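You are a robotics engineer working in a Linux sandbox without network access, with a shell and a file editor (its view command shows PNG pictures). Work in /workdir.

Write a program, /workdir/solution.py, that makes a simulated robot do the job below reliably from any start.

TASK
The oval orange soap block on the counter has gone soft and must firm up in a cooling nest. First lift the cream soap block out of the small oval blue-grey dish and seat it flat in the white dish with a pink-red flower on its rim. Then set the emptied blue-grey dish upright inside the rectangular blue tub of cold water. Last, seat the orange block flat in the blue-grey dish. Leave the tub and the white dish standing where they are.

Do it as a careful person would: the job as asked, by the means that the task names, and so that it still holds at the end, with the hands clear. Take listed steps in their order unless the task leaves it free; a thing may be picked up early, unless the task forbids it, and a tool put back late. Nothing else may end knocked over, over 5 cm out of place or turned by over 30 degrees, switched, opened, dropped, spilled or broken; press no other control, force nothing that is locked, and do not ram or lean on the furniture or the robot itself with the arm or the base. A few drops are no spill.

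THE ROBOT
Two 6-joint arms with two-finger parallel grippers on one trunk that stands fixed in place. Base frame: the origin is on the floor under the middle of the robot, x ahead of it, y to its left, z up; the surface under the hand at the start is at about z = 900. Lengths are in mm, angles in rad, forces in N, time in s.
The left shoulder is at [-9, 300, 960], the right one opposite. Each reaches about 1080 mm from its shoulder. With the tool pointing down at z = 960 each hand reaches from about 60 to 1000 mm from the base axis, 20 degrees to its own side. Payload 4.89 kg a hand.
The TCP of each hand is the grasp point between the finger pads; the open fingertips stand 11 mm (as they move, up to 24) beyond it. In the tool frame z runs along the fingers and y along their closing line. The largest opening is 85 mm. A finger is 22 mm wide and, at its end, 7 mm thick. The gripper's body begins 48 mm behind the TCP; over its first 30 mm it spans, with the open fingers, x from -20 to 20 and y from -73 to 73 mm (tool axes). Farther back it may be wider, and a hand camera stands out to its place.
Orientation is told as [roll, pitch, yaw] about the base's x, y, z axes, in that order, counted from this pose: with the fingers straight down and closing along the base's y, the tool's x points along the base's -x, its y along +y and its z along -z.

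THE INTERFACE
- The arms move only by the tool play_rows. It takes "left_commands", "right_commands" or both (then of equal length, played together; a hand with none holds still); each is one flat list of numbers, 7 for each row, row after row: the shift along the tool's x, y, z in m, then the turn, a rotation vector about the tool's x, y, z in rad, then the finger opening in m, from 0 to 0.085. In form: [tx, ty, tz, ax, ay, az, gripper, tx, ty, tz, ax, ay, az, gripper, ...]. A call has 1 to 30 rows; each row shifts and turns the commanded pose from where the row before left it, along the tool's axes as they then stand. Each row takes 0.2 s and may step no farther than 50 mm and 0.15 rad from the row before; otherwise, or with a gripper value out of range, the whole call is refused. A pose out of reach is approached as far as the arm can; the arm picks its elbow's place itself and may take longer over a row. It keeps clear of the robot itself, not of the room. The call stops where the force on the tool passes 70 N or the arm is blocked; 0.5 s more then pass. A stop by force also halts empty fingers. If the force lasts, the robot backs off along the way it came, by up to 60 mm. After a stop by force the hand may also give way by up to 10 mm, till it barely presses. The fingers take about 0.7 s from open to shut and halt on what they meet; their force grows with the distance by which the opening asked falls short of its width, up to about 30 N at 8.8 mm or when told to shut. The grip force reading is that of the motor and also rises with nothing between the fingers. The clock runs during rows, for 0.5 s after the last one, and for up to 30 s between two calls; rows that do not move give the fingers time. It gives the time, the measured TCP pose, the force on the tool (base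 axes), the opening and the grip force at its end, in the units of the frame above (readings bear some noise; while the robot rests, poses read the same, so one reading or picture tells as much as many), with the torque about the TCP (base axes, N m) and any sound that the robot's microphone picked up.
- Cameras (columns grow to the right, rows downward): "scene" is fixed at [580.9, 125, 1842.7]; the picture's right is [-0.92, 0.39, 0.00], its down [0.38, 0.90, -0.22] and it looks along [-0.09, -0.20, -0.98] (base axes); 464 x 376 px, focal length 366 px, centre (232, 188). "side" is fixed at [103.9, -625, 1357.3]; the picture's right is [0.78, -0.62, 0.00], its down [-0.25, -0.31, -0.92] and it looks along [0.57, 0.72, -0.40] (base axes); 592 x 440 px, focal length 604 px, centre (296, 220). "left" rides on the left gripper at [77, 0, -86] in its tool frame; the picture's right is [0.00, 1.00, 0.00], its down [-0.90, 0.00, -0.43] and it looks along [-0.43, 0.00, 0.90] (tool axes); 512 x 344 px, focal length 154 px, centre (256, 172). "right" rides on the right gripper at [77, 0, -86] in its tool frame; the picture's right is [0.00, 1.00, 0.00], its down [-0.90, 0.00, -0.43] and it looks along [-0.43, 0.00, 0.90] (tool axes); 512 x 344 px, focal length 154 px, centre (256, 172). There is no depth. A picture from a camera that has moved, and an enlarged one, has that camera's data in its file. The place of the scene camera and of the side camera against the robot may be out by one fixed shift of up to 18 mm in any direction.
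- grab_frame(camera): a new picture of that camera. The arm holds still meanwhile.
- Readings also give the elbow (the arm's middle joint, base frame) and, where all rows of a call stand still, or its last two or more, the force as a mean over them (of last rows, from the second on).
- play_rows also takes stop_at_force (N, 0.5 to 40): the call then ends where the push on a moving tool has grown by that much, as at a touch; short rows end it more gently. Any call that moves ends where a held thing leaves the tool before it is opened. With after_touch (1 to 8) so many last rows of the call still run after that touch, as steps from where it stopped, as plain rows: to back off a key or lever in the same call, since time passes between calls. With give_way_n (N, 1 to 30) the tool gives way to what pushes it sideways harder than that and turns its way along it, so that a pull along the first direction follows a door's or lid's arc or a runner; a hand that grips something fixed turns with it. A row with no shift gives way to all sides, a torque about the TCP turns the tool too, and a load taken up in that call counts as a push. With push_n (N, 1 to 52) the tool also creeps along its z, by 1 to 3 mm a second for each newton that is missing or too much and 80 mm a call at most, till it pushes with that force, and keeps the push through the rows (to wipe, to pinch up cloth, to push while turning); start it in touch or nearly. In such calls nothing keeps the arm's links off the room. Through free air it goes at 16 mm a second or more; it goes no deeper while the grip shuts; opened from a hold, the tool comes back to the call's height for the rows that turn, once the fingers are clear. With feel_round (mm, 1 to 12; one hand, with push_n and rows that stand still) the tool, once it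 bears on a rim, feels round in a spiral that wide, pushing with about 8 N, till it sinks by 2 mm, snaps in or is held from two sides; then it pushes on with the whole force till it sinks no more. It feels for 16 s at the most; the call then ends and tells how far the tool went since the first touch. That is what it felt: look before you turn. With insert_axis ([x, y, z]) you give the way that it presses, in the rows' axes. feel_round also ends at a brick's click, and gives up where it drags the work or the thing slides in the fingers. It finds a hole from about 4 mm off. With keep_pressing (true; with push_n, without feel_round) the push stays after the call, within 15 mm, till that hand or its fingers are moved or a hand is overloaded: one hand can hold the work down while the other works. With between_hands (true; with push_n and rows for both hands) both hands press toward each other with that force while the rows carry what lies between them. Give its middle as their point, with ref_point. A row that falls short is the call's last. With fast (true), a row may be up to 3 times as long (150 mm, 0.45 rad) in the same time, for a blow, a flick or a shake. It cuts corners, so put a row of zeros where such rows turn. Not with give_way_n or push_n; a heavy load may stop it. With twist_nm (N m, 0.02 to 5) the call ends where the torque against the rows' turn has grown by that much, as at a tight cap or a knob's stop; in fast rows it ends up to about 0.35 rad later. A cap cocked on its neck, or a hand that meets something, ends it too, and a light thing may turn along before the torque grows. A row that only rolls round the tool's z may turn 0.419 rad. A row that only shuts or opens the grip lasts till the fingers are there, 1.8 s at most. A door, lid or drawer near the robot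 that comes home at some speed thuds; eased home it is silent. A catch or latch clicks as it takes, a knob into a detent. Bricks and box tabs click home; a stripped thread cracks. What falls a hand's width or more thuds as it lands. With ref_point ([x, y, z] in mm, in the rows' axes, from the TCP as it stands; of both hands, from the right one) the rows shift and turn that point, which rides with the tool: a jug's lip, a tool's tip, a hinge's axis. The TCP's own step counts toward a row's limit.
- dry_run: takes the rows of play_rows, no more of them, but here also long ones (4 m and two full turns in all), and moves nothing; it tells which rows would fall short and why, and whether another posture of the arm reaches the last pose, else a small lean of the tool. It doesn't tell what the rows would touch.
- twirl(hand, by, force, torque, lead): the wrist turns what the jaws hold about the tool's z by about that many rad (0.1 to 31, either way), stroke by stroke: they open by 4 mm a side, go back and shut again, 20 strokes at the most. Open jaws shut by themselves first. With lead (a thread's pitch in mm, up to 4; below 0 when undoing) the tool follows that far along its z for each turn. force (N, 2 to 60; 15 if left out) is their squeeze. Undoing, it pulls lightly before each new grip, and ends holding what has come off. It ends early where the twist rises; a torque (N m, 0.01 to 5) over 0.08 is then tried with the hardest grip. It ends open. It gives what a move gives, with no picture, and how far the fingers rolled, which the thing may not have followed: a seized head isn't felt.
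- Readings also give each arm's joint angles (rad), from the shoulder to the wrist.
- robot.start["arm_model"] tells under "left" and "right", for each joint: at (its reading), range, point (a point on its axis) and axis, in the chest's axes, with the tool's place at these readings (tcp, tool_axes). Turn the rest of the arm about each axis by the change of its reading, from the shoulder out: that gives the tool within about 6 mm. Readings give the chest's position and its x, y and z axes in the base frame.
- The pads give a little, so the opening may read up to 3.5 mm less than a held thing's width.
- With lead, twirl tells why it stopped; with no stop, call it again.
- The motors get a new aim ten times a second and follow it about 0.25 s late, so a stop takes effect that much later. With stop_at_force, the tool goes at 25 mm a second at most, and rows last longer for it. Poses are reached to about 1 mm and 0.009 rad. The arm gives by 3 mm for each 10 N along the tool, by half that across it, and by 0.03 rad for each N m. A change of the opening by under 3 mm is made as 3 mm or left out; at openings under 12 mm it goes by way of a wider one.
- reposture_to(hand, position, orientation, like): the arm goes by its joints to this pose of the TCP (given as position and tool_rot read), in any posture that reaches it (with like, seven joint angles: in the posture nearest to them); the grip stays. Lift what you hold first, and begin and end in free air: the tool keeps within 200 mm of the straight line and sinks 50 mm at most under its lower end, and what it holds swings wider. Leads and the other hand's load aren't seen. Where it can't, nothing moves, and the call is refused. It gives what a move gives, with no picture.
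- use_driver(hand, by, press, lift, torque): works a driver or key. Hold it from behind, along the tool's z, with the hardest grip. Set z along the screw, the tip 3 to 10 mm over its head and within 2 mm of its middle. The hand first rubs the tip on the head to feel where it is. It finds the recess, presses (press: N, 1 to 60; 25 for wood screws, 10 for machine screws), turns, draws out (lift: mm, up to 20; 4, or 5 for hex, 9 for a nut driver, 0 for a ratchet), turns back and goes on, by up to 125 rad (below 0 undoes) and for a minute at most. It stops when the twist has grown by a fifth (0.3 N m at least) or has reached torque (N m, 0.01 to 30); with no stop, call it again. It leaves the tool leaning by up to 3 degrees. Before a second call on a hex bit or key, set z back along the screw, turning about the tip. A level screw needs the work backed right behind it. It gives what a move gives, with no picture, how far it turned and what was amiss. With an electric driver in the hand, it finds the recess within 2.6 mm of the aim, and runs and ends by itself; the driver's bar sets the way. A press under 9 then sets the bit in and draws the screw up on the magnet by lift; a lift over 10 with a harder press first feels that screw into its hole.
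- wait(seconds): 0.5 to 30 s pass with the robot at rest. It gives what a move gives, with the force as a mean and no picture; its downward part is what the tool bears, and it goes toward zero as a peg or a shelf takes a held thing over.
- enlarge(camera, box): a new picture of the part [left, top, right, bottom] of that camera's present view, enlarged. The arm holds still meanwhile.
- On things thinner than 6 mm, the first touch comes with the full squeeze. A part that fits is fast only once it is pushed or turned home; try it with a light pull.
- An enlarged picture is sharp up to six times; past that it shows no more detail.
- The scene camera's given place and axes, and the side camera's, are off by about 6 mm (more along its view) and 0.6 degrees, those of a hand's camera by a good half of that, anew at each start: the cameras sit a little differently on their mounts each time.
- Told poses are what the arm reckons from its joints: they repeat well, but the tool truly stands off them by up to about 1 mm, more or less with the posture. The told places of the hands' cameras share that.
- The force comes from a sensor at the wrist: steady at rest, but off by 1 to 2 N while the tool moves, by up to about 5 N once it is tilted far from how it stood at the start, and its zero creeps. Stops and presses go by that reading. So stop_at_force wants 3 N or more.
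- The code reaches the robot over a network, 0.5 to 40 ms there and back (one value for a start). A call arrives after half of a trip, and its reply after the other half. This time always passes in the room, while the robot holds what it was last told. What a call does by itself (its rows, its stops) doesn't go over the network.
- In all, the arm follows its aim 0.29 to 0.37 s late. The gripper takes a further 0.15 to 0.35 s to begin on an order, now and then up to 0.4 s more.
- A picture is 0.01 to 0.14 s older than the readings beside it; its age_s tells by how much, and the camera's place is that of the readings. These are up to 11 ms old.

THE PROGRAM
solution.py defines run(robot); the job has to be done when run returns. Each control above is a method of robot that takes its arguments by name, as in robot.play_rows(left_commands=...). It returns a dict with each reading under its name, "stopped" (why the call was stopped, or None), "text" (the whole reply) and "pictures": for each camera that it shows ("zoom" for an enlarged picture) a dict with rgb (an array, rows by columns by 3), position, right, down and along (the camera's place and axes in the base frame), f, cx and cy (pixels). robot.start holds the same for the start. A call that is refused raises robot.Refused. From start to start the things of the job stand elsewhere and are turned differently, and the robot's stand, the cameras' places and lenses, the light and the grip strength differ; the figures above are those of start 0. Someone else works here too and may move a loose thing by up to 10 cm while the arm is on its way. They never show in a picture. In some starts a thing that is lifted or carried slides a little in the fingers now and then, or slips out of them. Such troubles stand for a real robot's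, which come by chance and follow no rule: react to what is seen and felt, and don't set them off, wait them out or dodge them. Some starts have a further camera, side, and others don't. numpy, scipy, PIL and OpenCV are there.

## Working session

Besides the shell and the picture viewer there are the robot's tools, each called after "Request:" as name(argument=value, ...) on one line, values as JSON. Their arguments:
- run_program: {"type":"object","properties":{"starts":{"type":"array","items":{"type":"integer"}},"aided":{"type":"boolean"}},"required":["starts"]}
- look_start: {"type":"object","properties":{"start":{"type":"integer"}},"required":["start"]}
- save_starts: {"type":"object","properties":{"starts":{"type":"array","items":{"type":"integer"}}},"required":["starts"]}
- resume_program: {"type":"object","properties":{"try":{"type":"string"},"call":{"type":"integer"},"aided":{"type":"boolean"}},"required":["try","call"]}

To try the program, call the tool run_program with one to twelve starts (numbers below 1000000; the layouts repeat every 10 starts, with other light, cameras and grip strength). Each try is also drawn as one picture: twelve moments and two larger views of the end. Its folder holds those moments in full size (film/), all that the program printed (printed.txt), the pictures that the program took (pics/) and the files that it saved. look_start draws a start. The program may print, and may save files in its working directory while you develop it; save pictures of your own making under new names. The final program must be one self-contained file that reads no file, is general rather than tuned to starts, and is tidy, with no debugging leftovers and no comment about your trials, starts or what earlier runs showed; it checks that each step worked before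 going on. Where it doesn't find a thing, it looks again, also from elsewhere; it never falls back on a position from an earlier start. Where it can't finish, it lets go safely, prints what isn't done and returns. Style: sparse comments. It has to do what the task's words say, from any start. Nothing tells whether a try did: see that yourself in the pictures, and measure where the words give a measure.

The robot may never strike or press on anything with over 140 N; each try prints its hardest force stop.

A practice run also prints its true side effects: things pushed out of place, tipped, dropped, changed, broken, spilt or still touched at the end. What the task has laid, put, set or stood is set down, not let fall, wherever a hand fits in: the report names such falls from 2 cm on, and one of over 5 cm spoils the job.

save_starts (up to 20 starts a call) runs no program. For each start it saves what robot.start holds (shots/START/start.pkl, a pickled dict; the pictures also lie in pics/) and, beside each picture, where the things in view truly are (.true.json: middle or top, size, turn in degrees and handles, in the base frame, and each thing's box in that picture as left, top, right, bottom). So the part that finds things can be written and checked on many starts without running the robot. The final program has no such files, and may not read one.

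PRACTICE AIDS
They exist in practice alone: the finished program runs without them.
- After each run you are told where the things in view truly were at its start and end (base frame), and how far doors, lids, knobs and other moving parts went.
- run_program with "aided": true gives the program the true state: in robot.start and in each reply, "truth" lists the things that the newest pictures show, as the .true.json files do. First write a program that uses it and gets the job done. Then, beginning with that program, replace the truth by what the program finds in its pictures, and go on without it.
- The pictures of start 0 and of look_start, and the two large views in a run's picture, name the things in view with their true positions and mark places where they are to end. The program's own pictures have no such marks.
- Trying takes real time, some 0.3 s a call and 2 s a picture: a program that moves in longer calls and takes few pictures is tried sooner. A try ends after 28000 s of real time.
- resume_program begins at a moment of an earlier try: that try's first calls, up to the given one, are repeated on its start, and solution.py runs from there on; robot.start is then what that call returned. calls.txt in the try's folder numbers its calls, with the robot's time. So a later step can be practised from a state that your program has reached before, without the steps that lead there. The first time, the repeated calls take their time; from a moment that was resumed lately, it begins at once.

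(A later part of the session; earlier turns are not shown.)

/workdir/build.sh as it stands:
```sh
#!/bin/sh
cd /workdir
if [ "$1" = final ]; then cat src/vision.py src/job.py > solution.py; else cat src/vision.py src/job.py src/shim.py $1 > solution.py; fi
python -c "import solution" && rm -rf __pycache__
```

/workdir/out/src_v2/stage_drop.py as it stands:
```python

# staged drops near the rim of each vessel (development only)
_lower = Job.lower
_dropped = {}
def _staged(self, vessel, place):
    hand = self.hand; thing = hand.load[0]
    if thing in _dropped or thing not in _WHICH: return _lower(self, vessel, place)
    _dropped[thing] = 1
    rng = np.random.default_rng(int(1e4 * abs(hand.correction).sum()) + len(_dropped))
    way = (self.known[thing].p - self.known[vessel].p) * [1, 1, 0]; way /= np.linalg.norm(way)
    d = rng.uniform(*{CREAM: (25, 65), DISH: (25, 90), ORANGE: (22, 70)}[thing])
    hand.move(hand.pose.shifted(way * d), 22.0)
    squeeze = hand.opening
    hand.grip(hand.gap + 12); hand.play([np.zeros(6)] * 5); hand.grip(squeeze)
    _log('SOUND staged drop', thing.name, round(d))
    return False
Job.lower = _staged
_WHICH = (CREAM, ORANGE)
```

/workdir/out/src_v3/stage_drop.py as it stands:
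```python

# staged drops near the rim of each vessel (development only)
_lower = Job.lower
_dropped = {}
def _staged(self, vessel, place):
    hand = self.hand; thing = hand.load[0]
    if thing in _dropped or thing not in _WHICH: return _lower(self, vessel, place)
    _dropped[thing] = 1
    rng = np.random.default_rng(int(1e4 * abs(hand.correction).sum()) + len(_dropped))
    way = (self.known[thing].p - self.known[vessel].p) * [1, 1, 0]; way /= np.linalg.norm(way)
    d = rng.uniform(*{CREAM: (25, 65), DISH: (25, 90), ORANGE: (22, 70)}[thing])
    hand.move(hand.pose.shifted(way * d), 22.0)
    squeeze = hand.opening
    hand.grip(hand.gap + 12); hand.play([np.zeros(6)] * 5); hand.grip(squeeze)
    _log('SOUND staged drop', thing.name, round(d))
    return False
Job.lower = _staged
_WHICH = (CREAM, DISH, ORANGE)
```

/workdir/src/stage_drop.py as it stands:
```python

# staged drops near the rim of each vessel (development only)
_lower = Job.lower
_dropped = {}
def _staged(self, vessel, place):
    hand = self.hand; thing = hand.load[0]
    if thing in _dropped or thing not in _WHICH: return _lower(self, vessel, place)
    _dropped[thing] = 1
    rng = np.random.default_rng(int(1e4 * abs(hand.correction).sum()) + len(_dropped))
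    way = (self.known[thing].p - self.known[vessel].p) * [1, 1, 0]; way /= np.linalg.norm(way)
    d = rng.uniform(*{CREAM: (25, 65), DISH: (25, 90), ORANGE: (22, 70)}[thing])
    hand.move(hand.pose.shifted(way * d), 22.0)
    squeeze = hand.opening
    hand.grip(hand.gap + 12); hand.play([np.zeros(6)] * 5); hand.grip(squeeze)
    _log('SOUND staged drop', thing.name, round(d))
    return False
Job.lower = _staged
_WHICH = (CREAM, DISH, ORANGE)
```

Request:
resume_program(try="022_start48", call=148, aided=true)

```text
start 48: the program ran to its end; ended at 327 s after 102 calls; force stops 0; side effects: none; picture: runs/024_start48/film.png
truly, at the start (base frame, mm): milk soap bar middle [480.0, 120.0, 929.0], turned 178.0 degrees; flower dish top [438.0, 316.0, 906.0], turned -82.0 degrees; soap dish middle [480.0, 120.0, 914.0], turned 90.0 degrees; tablet tub top [441.0, -32.0, 904.0], turned -56.0 degrees; honey soap bar middle [548.0, -221.0, 915.0], turned 12.0 degrees; grey dish top [480.0, 120.0, 916.0], turned 90.0 degrees; flowered soap dish middle [438.0, 316.0, 912.0], turned -82.0 degrees; make-up sponge middle [469.0, 420.0, 914.0]; make-up mirror head middle [769.0, 310.0, 1150.0], turned to 0.0 degrees (shut -35.0, open 35.0); laundry tablet tub middle [441.0, -32.0, 925.0], turned -56.0 degrees; face powder compact lid middle [549.0, 540.0, 915.0], turned to -0.0 degrees (shut 0.0, open 150.0); face powder compact middle [549.0, 540.0, 905.0], turned -78.0 degrees; make-up mirror switch middle [723.0, 310.0, 925.0], turned to -7.0 degrees (shut -7.0, open 7.0); make-up mirror middle [769.0, 310.0, 1025.0], turned -90.0 degrees; mask spatula middle [448.0, 620.0, 902.0], turned -85.0 degrees; day cream jar lid middle [717.0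, 523.0, 933.0], turned -93.0 degrees
truly, at the end (base frame, mm): milk soap bar middle [437.0, 318.0, 919.0], turned -169.0 degrees; flower dish top [438.0, 317.0, 906.0], turned -80.0 degrees; soap dish middle [430.0, -30.0, 918.0], turned -150.0 degrees; tablet tub top [439.0, -34.0, 904.0], turned -55.0 degrees; honey soap bar middle [429.0, -26.0, 935.0], turned -58.0 degrees; grey dish top [430.0, -30.0, 920.0], turned -150.0 degrees; make-up sponge middle [469.0, 420.0, 914.0]; clothes peg middle [422.0, -352.0, 905.0], turned -130.0 degrees; clothes peg jaw middle [417.0, -348.0, 905.0], turned to -0.0 degrees (shut 0.0, open 11.0); flowered soap dish middle [438.0, 317.0, 912.0], turned -80.0 degrees; clothes peg middle [452.0, -449.0, 905.0], turned -70.0 degrees; clothes peg jaw middle [446.0, -451.0, 905.0], turned to -0.0 degrees (shut 0.0, open 11.0); heated roller middle [579.0, -360.0, 929.0], turned -90.0 degrees; heated roller middle [702.0, -391.0, 973.0], turned -90.0 degrees; make-up mirror head middle [769.0, 310.0, 1150.0], turned to 0.0 degrees (shut -35.0, open 35.0); heated roller middle [702.0, -337.0, 973.0], turned -90.0 degrees
truly, parts that move: make-up mirror head turns from -35 (shut) to 35 (open) degrees: 0 at the start, 0 to 0 on the way, 0 at the end; face powder compact lid turns from 0 (shut) to 150 (open) degrees: -0 at the start, -0 to -0 on the way, -0 at the end; make-up mirror switch turns from -7 (shut) to 7 (open) degrees: -7 at the start, -7 to -7 on the way, -7 at the end; straightener top arm turns from 0 (shut) to 9 (open) degrees: 9 at the start, 9 to 9 on the way, 9 at the end; roller heater lid turns from 0 (shut) to 100 (open) degrees: -0 at the start, -0 to -0 on the way, -0 at the end; clothes peg jaw turns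 from 0 (shut) to 11 (open) degrees: -0 at the start, -0 to -0 on the way, -0 at the end; clothes peg jaw turns from 0 (shut) to 11 (open) degrees: -0 at the start, -0 to -0 on the way, -0 at the end; clothes peg jaw turns from 0 (shut) to 11 (open) degrees: -0 at the start, -0 to -0 on the way, -0 at the end
Done: blue-grey dish into the blue tub
Done: orange soap into the blue-grey dish
```

```bash
cd /workdir; cut -c1-175 runs/024_start48/log.txt | sed -n 5,45p
```

```text
 204.8   #7 match (orange) -> [554.4 -221.4 915.0 y11.9 t0.0] s0.78 e0.82 c0.94 v1.00 ERR [ 6.4 -0.4  0. ] y-0.1 tt0
 211.3     #8 match (blue) -> [441.4 -33.6 900.0 y125.1 t0.0] s0.61 e0.68 c0.91 v1.00 ERR [ 2.4 -0.6  0. ] y0.1 tt0
 221.5   #11 calibrate (blue) -> None [2.4 0.8 2.3]True
 225.0    #12 match (blue) -> [438.4 -32.8 900.0 y125.2 t0.0] s0.61 e0.68 c0.90 v1.00 ERR [-0.6  0.2  0. ] y0.2 tt0
 226.7    #14 match (blue-grey) -> [459.5 50.2 928.2 y118.7 t63.3] s0.39 e0.46 c0.86 v1.00 ERR [-2.1  1.7  0.7] y10.7 tt65
 228.1    #15 match (blue-grey) -> [452.6 50.8 935.5 y107.1 t65.2] s0.38 e0.46 c0.83 v1.00 ERR [-8.8  2.2  7.5] y-0.9 tt65
 231.3    #16 match (blue-grey) -> [460.6 48.5 926.0 y120.4 t63.8] s0.32 e0.40 c0.79 v1.00 ERR [-1.  -0.  -1.7] y12.4 tt65
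 231.3   #16 locate (blue-grey) -> [460.6 48.5 926.0 y120.4 t63.8] ERR [-1.  -0.  -1.7] y12.4 tt65
 231.3   #17 plan (blue-grey blue) -> (G4 0.0) pick [198, 197, 146, 148] put [15, 147, 158, 52, 11, 312, 309, 14]
 240.3     #18 still_there (blue-grey) -> True  known ERR [-1.  -0.  -1.7] y12.4 tt65
 243.0     #19 still_there (blue-grey) -> True  known ERR [-1.  -0.  -1.7] y12.4 tt65
 243.0    #19 reach (blue-grey G4) -> True gap 20.1 [518.2  19.8 962.4][-0.1  0.5  0.3]
 244.6   #19 pick (blue-grey G4) -> True gap 5.7 [518.1  19.8 962.9][-0.1  0.5  0.3]
 246.8    #20 check_load () -> True gap 5.7 [460.6 52.2 1009.4 y120.3 t62.6]ERR [-2.6  1.8 -6. ] y18.3 tt65
 251.3     #21 check_load () -> True gap 5.7 [432.9 -24.4 980.7 y125.3 t0.3]ERR [ 1.9  4.7 -2. ] y6.3 tt3
 251.3     #22 still_there (blue) -> True  known ERR [-0.6  1.2  0. ] y0.2 tt0
 253.4     #23 check_load () -> True gap 5.7 [432.7 -24.6 960.8 y125.3 t0.2]ERR [ 2.7  5.4 -1.9] y6.3 tt3
 253.4     #24 still_there (blue) -> True  known ERR [-0.6  1.2  0. ] y0.2 tt0
 258.9     STOP stopped in row 9 (left hand): the force  left [448.9, -84.1, 950.2] [0.4, -0.5, 1.7]
 258.9    #24 lower (blue) -> True gap 5.7 [448.9 -84.1 950.2][ 0.2 -0.5  0.4]
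 258.9   #24 place (blue G4) -> True gap 5.7 [448.9 -84.1 950.2][ 0.2 -0.5  0.4]
 266.1     #25 match (blue) -> [438.9 -32.9 900.0 y125.1 t0.0] s0.67 e0.71 c0.95 v1.00 ERR [-0.1  1.1  0. ] y0.1 tt0
 266.1     #26 match (blue-grey) -> [429.6 -28.1 904.0 y122.3 t0.0] s0.35 e0.42 c0.84 v1.00 ERR [-0.4  1.9  0.3] y2.3 tt0
 266.1   #26 verify (blue-grey blue) -> True gap 85.1 [ 438.4  -33.3 1049.7][-0.  0.  0.]
 266.1  #26 transfer (blue-grey blue) -> None gap 85.1 [ 438.4  -33.3 1049.7][-0.  0.  0.]
 273.0     #27 match (blue) -> [444.4 -33.8 900.0 y125.1 t0.0] s0.70 e0.74 c0.94 v1.00 ERR [5.4 0.2 0. ] y0.1 tt0
 283.2   #30 calibrate (blue) -> None [ 4.   0.7 -1.6]True
 286.6    #31 match (blue) -> [440.3 -33.4 900.0 y125.0 t0.0] s0.70 e0.74 c0.94 v1.00 ERR [1.3 0.6 0. ] y0.0 tt0
 286.6    #32 match (blue-grey) -> [431.2 -28.4 904.0 y121.7 t0.0] s0.41 e0.48 c0.85 v1.00 ERR [1.2 1.6 0.3] y1.7 tt0
 289.4    #34 match (orange) -> [550.0 -221.1 915.0 y11.9 t0.0] s0.79 e0.83 c0.95 v1.00 ERR [ 2.  -0.1  0. ] y-0.1 tt0
 289.4   #35 plan (orange blue-grey) -> (G0 3.1) pick [2, 47, 488, 26] put [17, 1, 251, 6, 1, 17, 6, 251]
 295.9     #36 still_there (orange) -> True  known ERR [ 2.  -0.1  0. ] y-0.1 tt0
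 298.6     #37 still_there (orange) -> True  known ERR [ 2.  -0.1  0. ] y-0.1 tt0
 298.6    #37 reach (orange G0) -> True gap 47.1 [ 550.2 -221.7  928.6][ 0.  -0.   0.2]
 300.9   #37 pick (orange G0) -> True gap 38.4 [ 550.2 -221.8  928.8][ 0.  -0.   0.2]
 303.1    #38 check_load () -> True gap 38.4 [550.0 -221.0 999.8 y11.9 t0.0]ERR [ 2.   1.  -0.2] y-0.1 tt0
 306.2     #39 check_load () -> True gap 38.4 [431.1 -28.9 999.2 y-58.3 t0.3]ERR [ 2.1 -1.9  0.2] y-0.3 tt0
 306.2     #40 still_there (blue-grey) -> True  known ERR [1.2 1.6 0.3] y1.7 tt0
 308.8     #41 check_load () -> True gap 38.4 [431.1 -28.2 963.5 y-58.3 t0.3]ERR [ 2.1 -2.2  0.5] y-0.3 tt0
 308.8     #42 still_there (blue-grey) -> True  known ERR [1.2 1.6 0.3] y1.7 tt0
 312.7     STOP stopped in row 8 (right hand): the force right [430.5, -28.5, 948.5] [-0.3, 0.4, 0.2]
```

View /workdir/runs/024_start48/film.png

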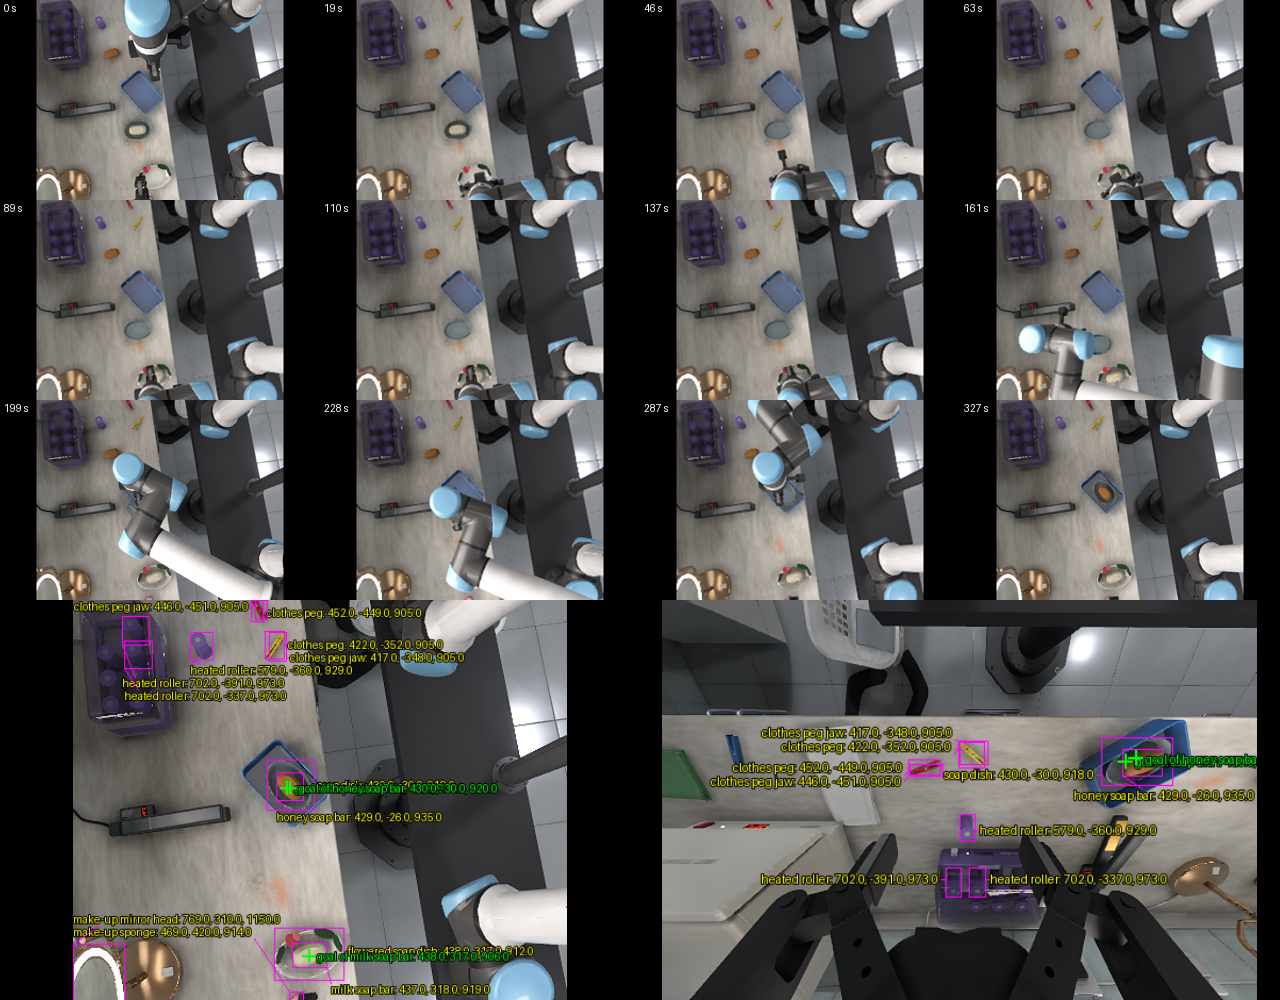

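```bash
cd /workdir; sed -i 's/^_WHICH = .*/_WHICH = (DISH,)/' src/stage_drop.py; ./build.sh src/stage_drop.py; tail -2 solution.py
```

```text
Job.lower = _staged
_WHICH = (DISH,)
```

Request:
run_program(starts=[50,51,52,54,55,57,58,59], aided=true)

```text
start 50: the program ran to its end; ended at 184 s after 148 calls; force stops 0; side effects: none; picture: runs/025_start50/film.png
truly, at the start (base frame, mm): milk soap bar middle [580.0, 20.0, 929.0], turned 178.0 degrees; flower dish top [631.0, 224.0, 906.0], turned 108.0 degrees; soap dish middle [580.0, 20.0, 914.0], turned 90.0 degrees; tablet tub top [691.0, -216.0, 904.0], turned 177.0 degrees; honey soap bar middle [618.0, -327.0, 915.0], turned 4.0 degrees; grey dish top [580.0, 20.0, 916.0], turned 90.0 degrees; flowered soap dish middle [631.0, 224.0, 912.0], turned 108.0 degrees; make-up sponge middle [569.0, 320.0, 914.0]; clothes peg jaw middle [517.0, -448.0, 905.0], turned to -0.0 degrees (shut 0.0, open 11.0); clothes peg middle [522.0, -452.0, 905.0], turned -130.0 degrees; heated roller middle [679.0, -460.0, 929.0], turned -90.0 degrees; make-up mirror head middle [869.0, 210.0, 1150.0], turned to 0.0 degrees (shut -35.0, open 35.0); heated roller middle [802.0, -329.0, 973.0], turned -90.0 degrees; heated roller middle [802.0, -383.0, 973.0], turned -90.0 degrees; laundry tablet tub middle [691.0, -216.0, 925.0], turned 177.0 degrees; roller heater lid middle [828.0, -410.0, 1007.0], turned to -0.0 degrees (shut 0.0, open 100.0)
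truly, at the end (base frame, mm): milk soap bar middle [631.0, 224.0, 919.0], turned -161.0 degrees; flower dish top [631.0, 224.0, 906.0], turned 108.0 degrees; soap dish middle [700.0, -215.0, 918.0], turned 90.0 degrees; tablet tub top [691.0, -216.0, 904.0], turned 177.0 degrees; honey soap bar middle [699.0, -214.0, 935.0], turned 0.0 degrees; grey dish top [700.0, -215.0, 920.0], turned 90.0 degrees; clothes peg jaw middle [517.0, -448.0, 905.0], turned to -0.0 degrees (shut 0.0, open 11.0); clothes peg middle [522.0, -452.0, 905.0], turned -130.0 degrees; make-up sponge middle [569.0, 320.0, 914.0]; mask spatula middle [548.0, 520.0, 902.0], turned -85.0 degrees; clothes peg jaw middle [546.0, -551.0, 905.0], turned to -0.0 degrees (shut 0.0, open 11.0); clothes peg middle [552.0, -549.0, 905.0], turned -70.0 degrees; face powder compact lid middle [649.0, 440.0, 915.0], turned to -0.0 degrees (shut 0.0, open 150.0); mixing cup middle [569.0, 590.0, 935.0], turned -90.0 degrees; face powder compact middle [649.0, 440.0, 905.0], turned -78.0 degrees; heated roller middle [679.0, -460.0, 929.0], turned -90.0 degrees
truly, parts that move: clothes peg jaw turns from 0 (shut) to 11 (open) degrees: -0 at the start, -0 to -0 on the way, -0 at the end; make-up mirror head turns from -35 (shut) to 35 (open) degrees: 0 at the start, 0 to 0 on the way, 0 at the end; roller heater lid turns from 0 (shut) to 100 (open) degrees: -0 at the start, -0 to -0 on the way, -0 at the end; face powder compact lid turns from 0 (shut) to 150 (open) degrees: -0 at the start, -0 to -0 on the way, -0 at the end; clothes peg jaw turns from 0 (shut) to 11 (open) degrees: -0 at the start, -0 to -0 on the way, -0 at the end; clothes peg jaw turns from 0 (shut) to 11 (open) degrees: -0 at the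 start, -0 to -0 on the way, -0 at the end; make-up mirror switch turns from -7 (shut) to 7 (open) degrees: -7 at the start, -7 to -7 on the way, -7 at the end; straightener top arm turns from 0 (shut) to 9 (open) degrees: 9 at the start, 9 to 9 on the way, 9 at the end
Done: cream soap into the flowered dish
Done: blue-grey dish into the blue tub
Done: orange soap into the blue-grey dish

start 51: the program ran to its end; ended at 206 s after 154 calls; force stops 0; side effects: grey dish was dropped, not set down; picture: runs/025_start51/film.png
truly, at the start (base frame, mm): milk soap bar middle [530.0, 120.0, 929.0], turned 178.0 degrees; flower dish top [451.0, 261.0, 906.0], turned -29.0 degrees; soap dish middle [530.0, 120.0, 914.0], turned 90.0 degrees; tablet tub top [511.0, -135.0, 904.0], turned -175.0 degrees; honey soap bar middle [590.0, -262.0, 915.0], turned 128.0 degrees; grey dish top [530.0, 120.0, 916.0], turned 90.0 degrees; laundry tablet tub middle [511.0, -135.0, 925.0], turned -175.0 degrees; make-up mirror head middle [819.0, 310.0, 1150.0], turned to 0.0 degrees (shut -35.0, open 35.0); make-up sponge middle [519.0, 420.0, 914.0]; flowered soap dish middle [451.0, 261.0, 912.0], turned -29.0 degrees; clothes peg jaw middle [467.0, -348.0, 905.0], turned to -0.0 degrees (shut 0.0, open 11.0); make-up mirror switch middle [773.0, 310.0, 925.0], turned to -7.0 degrees (shut -7.0, open 7.0); clothes peg middle [472.0, -352.0, 905.0], turned -130.0 degrees; face powder compact lid middle [599.0, 540.0, 915.0], turned to -0.0 degrees (shut 0.0, open 150.0); face powder compact middle [599.0, 540.0, 905.0], turned -78.0 degrees; heated roller middle [752.0, -229.0, 973.0], turned -90.0 degrees
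truly, at the end (base frame, mm): milk soap bar middle [451.0, 261.0, 919.0], turned -119.0 degrees; flower dish top [451.0, 261.0, 906.0], turned -30.0 degrees; soap dish middle [516.0, -140.0, 918.0], turned 94.0 degrees; tablet tub top [511.0, -135.0, 904.0], turned -175.0 degrees; honey soap bar middle [517.0, -139.0, 935.0], turned -176.0 degrees; grey dish top [516.0, -140.0, 920.0], turned 94.0 degrees; clothes peg jaw middle [467.0, -348.0, 905.0], turned to -0.0 degrees (shut 0.0, open 11.0); clothes peg middle [472.0, -352.0, 905.0], turned -130.0 degrees; make-up sponge middle [519.0, 420.0, 914.0]; clothes peg jaw middle [496.0, -451.0, 905.0], turned to -0.0 degrees (shut 0.0, open 11.0); clothes peg middle [502.0, -449.0, 905.0], turned -70.0 degrees; flowered soap dish middle [451.0, 261.0, 912.0], turned -30.0 degrees; heated roller middle [629.0, -360.0, 929.0], turned -90.0 degrees; face powder compact lid middle [599.0, 540.0, 915.0], turned to -0.0 degrees (shut 0.0, open 150.0); face powder compact middle [599.0, 540.0, 905.0], turned -78.0 degrees; laundry tablet tub middle [511.0, -135.0, 925.0], turned -175.0 degrees
truly, parts that move: make-up mirror head turns from -35 (shut) to 35 (open) degrees: 0 at the start, 0 to 0 on the way, 0 at the end; clothes peg jaw turns from 0 (shut) to 11 (open) degrees: -0 at the start, -0 to -0 on the way, -0 at the end; make-up mirror switch turns from -7 (shut) to 7 (open) degrees: -7 at the start, -7 to -7 on the way, -7 at the end; face powder compact lid turns from 0 (shut) to 150 (open) degrees: -0 at the start, -0 to -0 on the way, -0 at the end; straightener top arm turns from 0 (shut) to 9 (open) degrees: 9 at the start, 9 to 9 on the way, 9 at the end; roller heater lid turns from 0 (shut) to 100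 (open) degrees: -0 at the start, -0 to -0 on the way, -0 at the end; clothes peg jaw turns from 0 (shut) to 11 (open) degrees: -0 at the start, -0 to -0 on the way, -0 at the end; clothes peg jaw turns from 0 (shut) to 11 (open) degrees: -0 at the start, -0 to -0 on the way, -0 at the end
Done: cream soap into the flowered dish
Done: blue-grey dish into the blue tub
Done: orange soap into the blue-grey dish

start 52: the program ran to its end; ended at 191 s after 151 calls; force stops 0; side effects: none; picture: runs/025_start52/film.png
truly, at the start (base frame, mm): milk soap bar middle [480.0, 70.0, 929.0], turned 178.0 degrees; flower dish top [581.0, 299.0, 906.0], turned -151.0 degrees; soap dish middle [480.0, 70.0, 914.0], turned 90.0 degrees; tablet tub top [451.0, -148.0, 904.0], turned 10.0 degrees; honey soap bar middle [495.0, -298.0, 915.0], turned -121.0 degrees; grey dish top [480.0, 70.0, 916.0], turned 90.0 degrees; roller heater lid middle [728.0, -360.0, 1007.0], turned to -0.0 degrees (shut 0.0, open 100.0); heated roller middle [702.0, -333.0, 973.0], turned -90.0 degrees; heated roller middle [702.0, -279.0, 973.0], turned -90.0 degrees; heated roller middle [702.0, -387.0, 973.0], turned -90.0 degrees; make-up mirror head middle [769.0, 260.0, 1150.0], turned to 0.0 degrees (shut -35.0, open 35.0); heated roller middle [756.0, -333.0, 973.0], turned -90.0 degrees; heated roller middle [756.0, -279.0, 973.0], turned -90.0 degrees; heated roller middle [702.0, -441.0, 973.0], turned -90.0 degrees; heated roller middle [756.0, -387.0, 973.0], turned -90.0 degrees; heated roller middle [579.0, -410.0, 929.0], turned -90.0 degrees
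truly, at the end (base frame, mm): milk soap bar middle [580.0, 301.0, 919.0], turned 120.0 degrees; flower dish top [581.0, 299.0, 906.0], turned -151.0 degrees; soap dish middle [442.0, -157.0, 918.0], turned -82.0 degrees; tablet tub top [450.0, -155.0, 904.0], turned 7.0 degrees; honey soap bar middle [442.0, -156.0, 935.0], turned -175.0 degrees; grey dish top [442.0, -157.0, 920.0], turned -82.0 degrees; make-up sponge middle [469.0, 370.0, 914.0]; clothes peg jaw middle [417.0, -397.0, 905.0], turned to -0.0 degrees (shut 0.0, open 11.0); clothes peg middle [422.0, -402.0, 905.0], turned -130.0 degrees; heated roller middle [579.0, -410.0, 929.0], turned -90.0 degrees; clothes peg middle [452.0, -499.0, 905.0], turned -70.0 degrees; clothes peg jaw middle [446.0, -501.0, 905.0], turned to -0.0 degrees (shut 0.0, open 11.0); face powder compact lid middle [548.0, 490.0, 915.0], turned to -0.0 degrees (shut 0.0, open 150.0); face powder compact middle [549.0, 490.0, 905.0], turned -78.0 degrees; flowered soap dish middle [581.0, 299.0, 912.0], turned -151.0 degrees; heated roller middle [702.0, -387.0, 973.0], turned -90.0 degrees
truly, parts that move: roller heater lid turns from 0 (shut) to 100 (open) degrees: -0 at the start, -0 to -0 on the way, -0 at the end; make-up mirror head turns from -35 (shut) to 35 (open) degrees: 0 at the start, 0 to 0 on the way, 0 at the end; clothes peg jaw turns from 0 (shut) to 11 (open) degrees: -0 at the start, -0 to -0 on the way, -0 at the end; clothes peg jaw turns from 0 (shut) to 11 (open) degrees: -0 at the start, -0 to -0 on the way, -0 at the end; make-up mirror switch turns from -7 (shut) to 7 (open) degrees: -7 at the start, -7 to -7 on the way, -7 at the end; face powder compact lid turns from 0 (shut) to 150 (open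) degrees: -0 at the start, -0 to -0 on the way, -0 at the end; clothes peg jaw turns from 0 (shut) to 11 (open) degrees: -0 at the start, -0 to -0 on the way, -0 at the end; straightener top arm turns from 0 (shut) to 9 (open) degrees: 9 at the start, 9 to 9 on the way, 9 at the end
Done: cream soap into the flowered dish
Done: blue-grey dish into the blue tub
Done: orange soap into the blue-grey dish

start 54: the program ran to its end; ended at 304 s after 235 calls; force stops 0; side effects: none; picture: runs/025_start54/film.png
truly, at the start (base frame, mm): milk soap bar middle [530.0, 20.0, 929.0], turned 178.0 degrees; flower dish top [638.0, 293.0, 906.0], turned 113.0 degrees; soap dish middle [530.0, 20.0, 914.0], turned 90.0 degrees; tablet tub top [490.0, -126.0, 904.0], turned -91.0 degrees; honey soap bar middle [430.0, -347.0, 915.0], turned -10.0 degrees; grey dish top [530.0, 20.0, 916.0], turned 90.0 degrees; laundry tablet tub middle [490.0, -126.0, 925.0], turned -91.0 degrees; straightener top arm middle [723.0, -90.0, 945.0], turned to 9.0 degrees (shut 0.0, open 9.0); heated roller middle [752.0, -329.0, 973.0], turned -90.0 degrees; heated roller middle [752.0, -383.0, 973.0], turned -90.0 degrees; clothes peg jaw middle [467.0, -448.0, 905.0], turned to -0.0 degrees (shut 0.0, open 11.0); clothes peg middle [472.0, -452.0, 905.0], turned -130.0 degrees; heated roller middle [629.0, -460.0, 929.0], turned -90.0 degrees; heated roller middle [806.0, -329.0, 973.0], turned -90.0 degrees; make-up sponge middle [519.0, 320.0, 914.0]; hair straightener middle [740.0, -104.0, 915.0], turned -90.0 degrees
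truly, at the end (base frame, mm): milk soap bar middle [638.0, 293.0, 919.0], turned -156.0 degrees; flower dish top [638.0, 293.0, 906.0], turned 113.0 degrees; soap dish middle [492.0, -135.0, 918.0], turned -180.0 degrees; tablet tub top [490.0, -124.0, 904.0], turned -91.0 degrees; honey soap bar middle [492.0, -135.0, 935.0], turned 91.0 degrees; grey dish top [492.0, -135.0, 920.0], turned -180.0 degrees; make-up sponge middle [519.0, 320.0, 914.0]; clothes peg jaw middle [467.0, -448.0, 905.0], turned to -0.0 degrees (shut 0.0, open 11.0); clothes peg middle [472.0, -452.0, 905.0], turned -130.0 degrees; mask spatula middle [498.0, 520.0, 902.0], turned -85.0 degrees; face powder compact lid middle [599.0, 440.0, 915.0], turned to -0.0 degrees (shut 0.0, open 150.0); face powder compact middle [599.0, 440.0, 905.0], turned -78.0 degrees; heated roller middle [629.0, -460.0, 929.0], turned -90.0 degrees; clothes peg jaw middle [496.0, -551.0, 905.0], turned to -0.0 degrees (shut 0.0, open 11.0); clothes peg middle [502.0, -549.0, 905.0], turned -70.0 degrees; mixing cup middle [519.0, 590.0, 935.0], turned -90.0 degrees
truly, parts that move: straightener top arm turns from 0 (shut) to 9 (open) degrees: 9 at the start, 9 to 9 on the way, 9 at the end; clothes peg jaw turns from 0 (shut) to 11 (open) degrees: -0 at the start, -0 to -0 on the way, -0 at the end; make-up mirror head turns from -35 (shut) to 35 (open) degrees: 0 at the start, 0 to 0 on the way, 0 at the end; face powder compact lid turns from 0 (shut) to 150 (open) degrees: -0 at the start, -0 to -0 on the way, -0 at the end; clothes peg jaw turns from 0 (shut) to 11 (open) degrees: -0 at the start, -0 to -0 on the way, -0 at the end; clothes peg jaw turns from 0 (shut) to 11 (open) degrees: -0 at the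 start, -0 to -0 on the way, -0 at the end; make-up mirror switch turns from -7 (shut) to 7 (open) degrees: -7 at the start, -7 to -7 on the way, -7 at the end; hair straightener switch turns from -7 (shut) to 7 (open) degrees: -7 at the start, -7 to -7 on the way, -7 at the end
Done: cream soap into the flowered dish
Done: blue-grey dish into the blue tub
Done: orange soap into the blue-grey dish

start 55: the program ran to its end; ended at 206 s after 162 calls; force stops 0; side effects: none; picture: runs/025_start55/film.png
truly, at the start (base frame, mm): milk soap bar middle [480.0, 20.0, 929.0], turned 178.0 degrees; flower dish top [563.0, 210.0, 906.0], turned -61.0 degrees; soap dish middle [480.0, 20.0, 914.0], turned 90.0 degrees; tablet tub top [438.0, -140.0, 904.0], turned -87.0 degrees; honey soap bar middle [505.0, -403.0, 915.0], turned -105.0 degrees; grey dish top [480.0, 20.0, 916.0], turned 90.0 degrees; make-up mirror head middle [769.0, 210.0, 1150.0], turned to 0.0 degrees (shut -35.0, open 35.0); flowered soap dish middle [563.0, 210.0, 912.0], turned -61.0 degrees; make-up mirror switch middle [723.0, 210.0, 925.0], turned to -7.0 degrees (shut -7.0, open 7.0); make-up sponge middle [469.0, 320.0, 914.0]; make-up mirror middle [769.0, 210.0, 1025.0], turned -90.0 degrees; heated roller middle [702.0, -329.0, 973.0], turned -90.0 degrees; laundry tablet tub middle [438.0, -140.0, 925.0], turned -87.0 degrees; straightener top arm middle [673.0, -90.0, 945.0], turned to 9.0 degrees (shut 0.0, open 9.0); heated roller middle [702.0, -383.0, 973.0], turned -90.0 degrees; roller heater lid middle [728.0, -410.0, 1007.0], turned to -0.0 degrees (shut 0.0, open 100.0)
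truly, at the end (base frame, mm): milk soap bar middle [562.0, 209.0, 919.0], turned -150.0 degrees; flower dish top [563.0, 210.0, 906.0], turned -61.0 degrees; soap dish middle [436.0, -151.0, 918.0], turned 1.0 degrees; tablet tub top [438.0, -139.0, 904.0], turned -87.0 degrees; honey soap bar middle [435.0, -154.0, 935.0], turned 91.0 degrees; grey dish top [436.0, -151.0, 920.0], turned 1.0 degrees; make-up sponge middle [469.0, 320.0, 914.0]; clothes peg jaw middle [417.0, -448.0, 905.0], turned to -0.0 degrees (shut 0.0, open 11.0); clothes peg middle [422.0, -452.0, 905.0], turned -130.0 degrees; face powder compact lid middle [549.0, 440.0, 915.0], turned to -0.0 degrees (shut 0.0, open 150.0); heated roller middle [579.0, -460.0, 929.0], turned -90.0 degrees; face powder compact middle [549.0, 440.0, 905.0], turned -78.0 degrees; mask spatula middle [448.0, 520.0, 902.0], turned -85.0 degrees; clothes peg middle [452.0, -549.0, 905.0], turned -70.0 degrees; clothes peg jaw middle [446.0, -551.0, 905.0], turned to -0.0 degrees (shut 0.0, open 11.0); mixing cup middle [469.0, 590.0, 935.0], turned -90.0 degrees
truly, parts that move: make-up mirror head turns from -35 (shut) to 35 (open) degrees: 0 at the start, 0 to 0 on the way, 0 at the end; make-up mirror switch turns from -7 (shut) to 7 (open) degrees: -7 at the start, -7 to -7 on the way, -7 at the end; straightener top arm turns from 0 (shut) to 9 (open) degrees: 9 at the start, 9 to 9 on the way, 9 at the end; roller heater lid turns from 0 (shut) to 100 (open) degrees: -0 at the start, -0 to -0 on the way, -0 at the end; face powder compact lid turns from 0 (shut) to 150 (open) degrees: -0 at the start, -0 to -0 on the way, -0 at the end; clothes peg jaw turns from 0 (shut) to 11 (open) degrees: -0 at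 the start, -0 to -0 on the way, -0 at the end; clothes peg jaw turns from 0 (shut) to 11 (open) degrees: -0 at the start, -0 to -0 on the way, -0 at the end; clothes peg jaw turns from 0 (shut) to 11 (open) degrees: -0 at the start, -0 to -0 on the way, -0 at the end
Done: cream soap into the flowered dish
Done: blue-grey dish into the blue tub
Done: orange soap into the blue-grey dish

start 57: the program ran to its end; ended at 201 s after 158 calls; force stops 0; side effects: none; picture: runs/025_start57/film.png
truly, at the start (base frame, mm): milk soap bar middle [580.0, 70.0, 929.0], turned 178.0 degrees; flower dish top [625.0, 211.0, 906.0], turned 47.0 degrees; soap dish middle [580.0, 70.0, 914.0], turned 90.0 degrees; tablet tub top [500.0, -79.0, 904.0], turned 98.0 degrees; honey soap bar middle [593.0, -218.0, 915.0], turned -45.0 degrees; grey dish top [580.0, 70.0, 916.0], turned 90.0 degrees; laundry tablet tub middle [500.0, -79.0, 925.0], turned 98.0 degrees; clothes peg jaw middle [517.0, -398.0, 905.0], turned to -0.0 degrees (shut 0.0, open 11.0); clothes peg middle [522.0, -402.0, 905.0], turned -130.0 degrees; heated roller middle [802.0, -279.0, 973.0], turned -90.0 degrees; flowered soap dish middle [625.0, 211.0, 912.0], turned 47.0 degrees; heated roller middle [679.0, -410.0, 929.0], turned -90.0 degrees; heated roller middle [802.0, -333.0, 973.0], turned -90.0 degrees; straightener top arm middle [773.0, -40.0, 945.0], turned to 9.0 degrees (shut 0.0, open 9.0); roller heater lid middle [828.0, -360.0, 1007.0], turned to -0.0 degrees (shut 0.0, open 100.0); make-up sponge middle [569.0, 370.0, 914.0]
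truly, at the end (base frame, mm): milk soap bar middle [625.0, 210.0, 919.0], turned 138.0 degrees; flower dish top [625.0, 211.0, 906.0], turned 47.0 degrees; soap dish middle [501.0, -89.0, 918.0], turned 10.0 degrees; tablet tub top [497.0, -78.0, 904.0], turned 99.0 degrees; honey soap bar middle [500.0, -88.0, 935.0], turned -78.0 degrees; grey dish top [501.0, -89.0, 920.0], turned 10.0 degrees; clothes peg jaw middle [517.0, -398.0, 905.0], turned to -0.0 degrees (shut 0.0, open 11.0); clothes peg middle [522.0, -402.0, 905.0], turned -130.0 degrees; make-up sponge middle [569.0, 370.0, 914.0]; clothes peg jaw middle [546.0, -501.0, 905.0], turned to -0.0 degrees (shut 0.0, open 11.0); clothes peg middle [552.0, -499.0, 905.0], turned -70.0 degrees; mask spatula middle [548.0, 570.0, 902.0], turned -85.0 degrees; heated roller middle [679.0, -410.0, 929.0], turned -90.0 degrees; face powder compact lid middle [649.0, 490.0, 915.0], turned to -0.0 degrees (shut 0.0, open 150.0); face powder compact middle [649.0, 490.0, 905.0], turned -78.0 degrees; flowered soap dish middle [625.0, 211.0, 912.0], turned 47.0 degrees
truly, parts that move: clothes peg jaw turns from 0 (shut) to 11 (open) degrees: -0 at the start, -0 to -0 on the way, -0 at the end; straightener top arm turns from 0 (shut) to 9 (open) degrees: 9 at the start, 9 to 9 on the way, 9 at the end; roller heater lid turns from 0 (shut) to 100 (open) degrees: -0 at the start, -0 to -0 on the way, -0 at the end; make-up mirror head turns from -35 (shut) to 35 (open) degrees: 0 at the start, 0 to 0 on the way, 0 at the end; clothes peg jaw turns from 0 (shut) to 11 (open) degrees: -0 at the start, -0 to -0 on the way, -0 at the end; clothes peg jaw turns from 0 (shut) to 11 (open) degrees: -0 at the start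, -0 to -0 on the way, -0 at the end; face powder compact lid turns from 0 (shut) to 150 (open) degrees: -0 at the start, -0 to -0 on the way, -0 at the end; make-up mirror switch turns from -7 (shut) to 7 (open) degrees: -7 at the start, -7 to -7 on the way, -7 at the end
Done: cream soap into the flowered dish
Done: blue-grey dish into the blue tub
Done: orange soap into the blue-grey dish

start 58: the program ran to its end; ended at 214 s after 164 calls; force stops 0; side effects: none; picture: runs/025_start58/film.png
truly, at the start (base frame, mm): milk soap bar middle [480.0, 120.0, 929.0], turned 178.0 degrees; flower dish top [438.0, 316.0, 906.0], turned -82.0 degrees; soap dish middle [480.0, 120.0, 914.0], turned 90.0 degrees; tablet tub top [441.0, -32.0, 904.0], turned -56.0 degrees; honey soap bar middle [548.0, -221.0, 915.0], turned 12.0 degrees; grey dish top [480.0, 120.0, 916.0], turned 90.0 degrees; make-up mirror head middle [769.0, 310.0, 1150.0], turned to 0.0 degrees (shut -35.0, open 35.0); make-up mirror switch middle [723.0, 310.0, 925.0], turned to -7.0 degrees (shut -7.0, open 7.0); flowered soap dish middle [438.0, 316.0, 912.0], turned -82.0 degrees; make-up sponge middle [469.0, 420.0, 914.0]; heated roller middle [702.0, -229.0, 973.0], turned -90.0 degrees; make-up mirror middle [769.0, 310.0, 1025.0], turned -90.0 degrees; heated roller middle [702.0, -283.0, 973.0], turned -90.0 degrees; roller heater lid middle [728.0, -310.0, 1007.0], turned to -0.0 degrees (shut 0.0, open 100.0); heated roller middle [579.0, -360.0, 929.0], turned -90.0 degrees; heated roller middle [702.0, -337.0, 973.0], turned -90.0 degrees
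truly, at the end (base frame, mm): milk soap bar middle [437.0, 316.0, 919.0], turned -172.0 degrees; flower dish top [438.0, 316.0, 906.0], turned -82.0 degrees; soap dish middle [433.0, -30.0, 918.0], turned -144.0 degrees; tablet tub top [435.0, -36.0, 904.0], turned -54.0 degrees; honey soap bar middle [433.0, -29.0, 935.0], turned -55.0 degrees; grey dish top [433.0, -30.0, 920.0], turned -144.0 degrees; make-up sponge middle [469.0, 420.0, 914.0]; clothes peg middle [422.0, -352.0, 905.0], turned -130.0 degrees; clothes peg jaw middle [417.0, -348.0, 905.0], turned to -0.0 degrees (shut 0.0, open 11.0); flowered soap dish middle [438.0, 316.0, 912.0], turned -82.0 degrees; clothes peg middle [452.0, -449.0, 905.0], turned -70.0 degrees; clothes peg jaw middle [446.0, -451.0, 905.0], turned to -0.0 degrees (shut 0.0, open 11.0); heated roller middle [579.0, -360.0, 929.0], turned -90.0 degrees; face powder compact lid middle [549.0, 540.0, 915.0], turned to -0.0 degrees (shut 0.0, open 150.0); face powder compact middle [549.0, 540.0, 905.0], turned -78.0 degrees; heated roller middle [702.0, -391.0, 973.0], turned -90.0 degrees
truly, parts that move: make-up mirror head turns from -35 (shut) to 35 (open) degrees: 0 at the start, 0 to 0 on the way, 0 at the end; make-up mirror switch turns from -7 (shut) to 7 (open) degrees: -7 at the start, -7 to -7 on the way, -7 at the end; roller heater lid turns from 0 (shut) to 100 (open) degrees: -0 at the start, -0 to -0 on the way, -0 at the end; clothes peg jaw turns from 0 (shut) to 11 (open) degrees: -0 at the start, -0 to -0 on the way, -0 at the end; clothes peg jaw turns from 0 (shut) to 11 (open) degrees: -0 at the start, -0 to -0 on the way, -0 at the end; clothes peg jaw turns from 0 (shut) to 11 (open) degrees: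 -0 at the start, -0 to -0 on the way, -0 at the end; face powder compact lid turns from 0 (shut) to 150 (open) degrees: -0 at the start, -0 to -0 on the way, -0 at the end; straightener top arm turns from 0 (shut) to 9 (open) degrees: 9 at the start, 9 to 9 on the way, 9 at the end
Done: cream soap into the flowered dish
Done: blue-grey dish into the blue tub
Done: orange soap into the blue-grey dish

start 59: the program ran to its end; ended at 193 s after 151 calls; force stops 0; side effects: none; picture: runs/025_start59/film.png
truly, at the start (base frame, mm): milk soap bar middle [580.0, 70.0, 929.0], turned 178.0 degrees; flower dish top [682.0, 236.0, 906.0], turned 43.0 degrees; soap dish middle [580.0, 70.0, 914.0], turned 90.0 degrees; tablet tub top [526.0, -106.0, 904.0], turned 34.0 degrees; honey soap bar middle [670.0, -330.0, 915.0], turned -11.0 degrees; grey dish top [580.0, 70.0, 916.0], turned 90.0 degrees; laundry tablet tub middle [526.0, -106.0, 925.0], turned 34.0 degrees; clothes peg jaw middle [517.0, -398.0, 905.0], turned to -0.0 degrees (shut 0.0, open 11.0); clothes peg middle [522.0, -402.0, 905.0], turned -130.0 degrees; make-up sponge middle [569.0, 370.0, 914.0]; heated roller middle [679.0, -410.0, 929.0], turned -90.0 degrees; heated roller middle [802.0, -279.0, 973.0], turned -90.0 degrees; flowered soap dish middle [682.0, 236.0, 912.0], turned 43.0 degrees; heated roller middle [802.0, -333.0, 973.0], turned -90.0 degrees; make-up mirror head middle [869.0, 260.0, 1150.0], turned to 0.0 degrees (shut -35.0, open 35.0); roller heater lid middle [828.0, -360.0, 1007.0], turned to -0.0 degrees (shut 0.0, open 100.0)
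truly, at the end (base frame, mm): milk soap bar middle [681.0, 236.0, 919.0], turned 134.0 degrees; flower dish top [682.0, 236.0, 906.0], turned 43.0 degrees; soap dish middle [532.0, -97.0, 918.0], turned -58.0 degrees; tablet tub top [527.0, -102.0, 904.0], turned 33.0 degrees; honey soap bar middle [533.0, -97.0, 935.0], turned 31.0 degrees; grey dish top [532.0, -97.0, 920.0], turned -58.0 degrees; clothes peg jaw middle [517.0, -398.0, 905.0], turned to -0.0 degrees (shut 0.0, open 11.0); clothes peg middle [522.0, -402.0, 905.0], turned -130.0 degrees; make-up sponge middle [569.0, 370.0, 914.0]; clothes peg jaw middle [546.0, -501.0, 905.0], turned to -0.0 degrees (shut 0.0, open 11.0); clothes peg middle [552.0, -499.0, 905.0], turned -70.0 degrees; mask spatula middle [548.0, 570.0, 902.0], turned -85.0 degrees; heated roller middle [679.0, -410.0, 929.0], turned -90.0 degrees; face powder compact lid middle [649.0, 490.0, 915.0], turned to -0.0 degrees (shut 0.0, open 150.0); face powder compact middle [649.0, 490.0, 905.0], turned -78.0 degrees; mixing cup middle [569.0, 640.0, 935.0], turned -90.0 degrees
truly, parts that move: clothes peg jaw turns from 0 (shut) to 11 (open) degrees: -0 at the start, -0 to -0 on the way, -0 at the end; make-up mirror head turns from -35 (shut) to 35 (open) degrees: 0 at the start, 0 to 0 on the way, 0 at the end; roller heater lid turns from 0 (shut) to 100 (open) degrees: -0 at the start, -0 to -0 on the way, -0 at the end; clothes peg jaw turns from 0 (shut) to 11 (open) degrees: -0 at the start, -0 to -0 on the way, -0 at the end; clothes peg jaw turns from 0 (shut) to 11 (open) degrees: -0 at the start, -0 to -0 on the way, -0 at the end; face powder compact lid turns from 0 (shut) to 150 (open) degrees: -0 at the start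, -0 to -0 on the way, -0 at the end; make-up mirror switch turns from -7 (shut) to 7 (open) degrees: -7 at the start, -7 to -7 on the way, -7 at the end; straightener top arm turns from 0 (shut) to 9 (open) degrees: 9 at the start, 9 to 9 on the way, 9 at the end
Done: cream soap into the flowered dish
Done: blue-grey dish into the blue tub
Done: orange soap into the blue-grey dish
```

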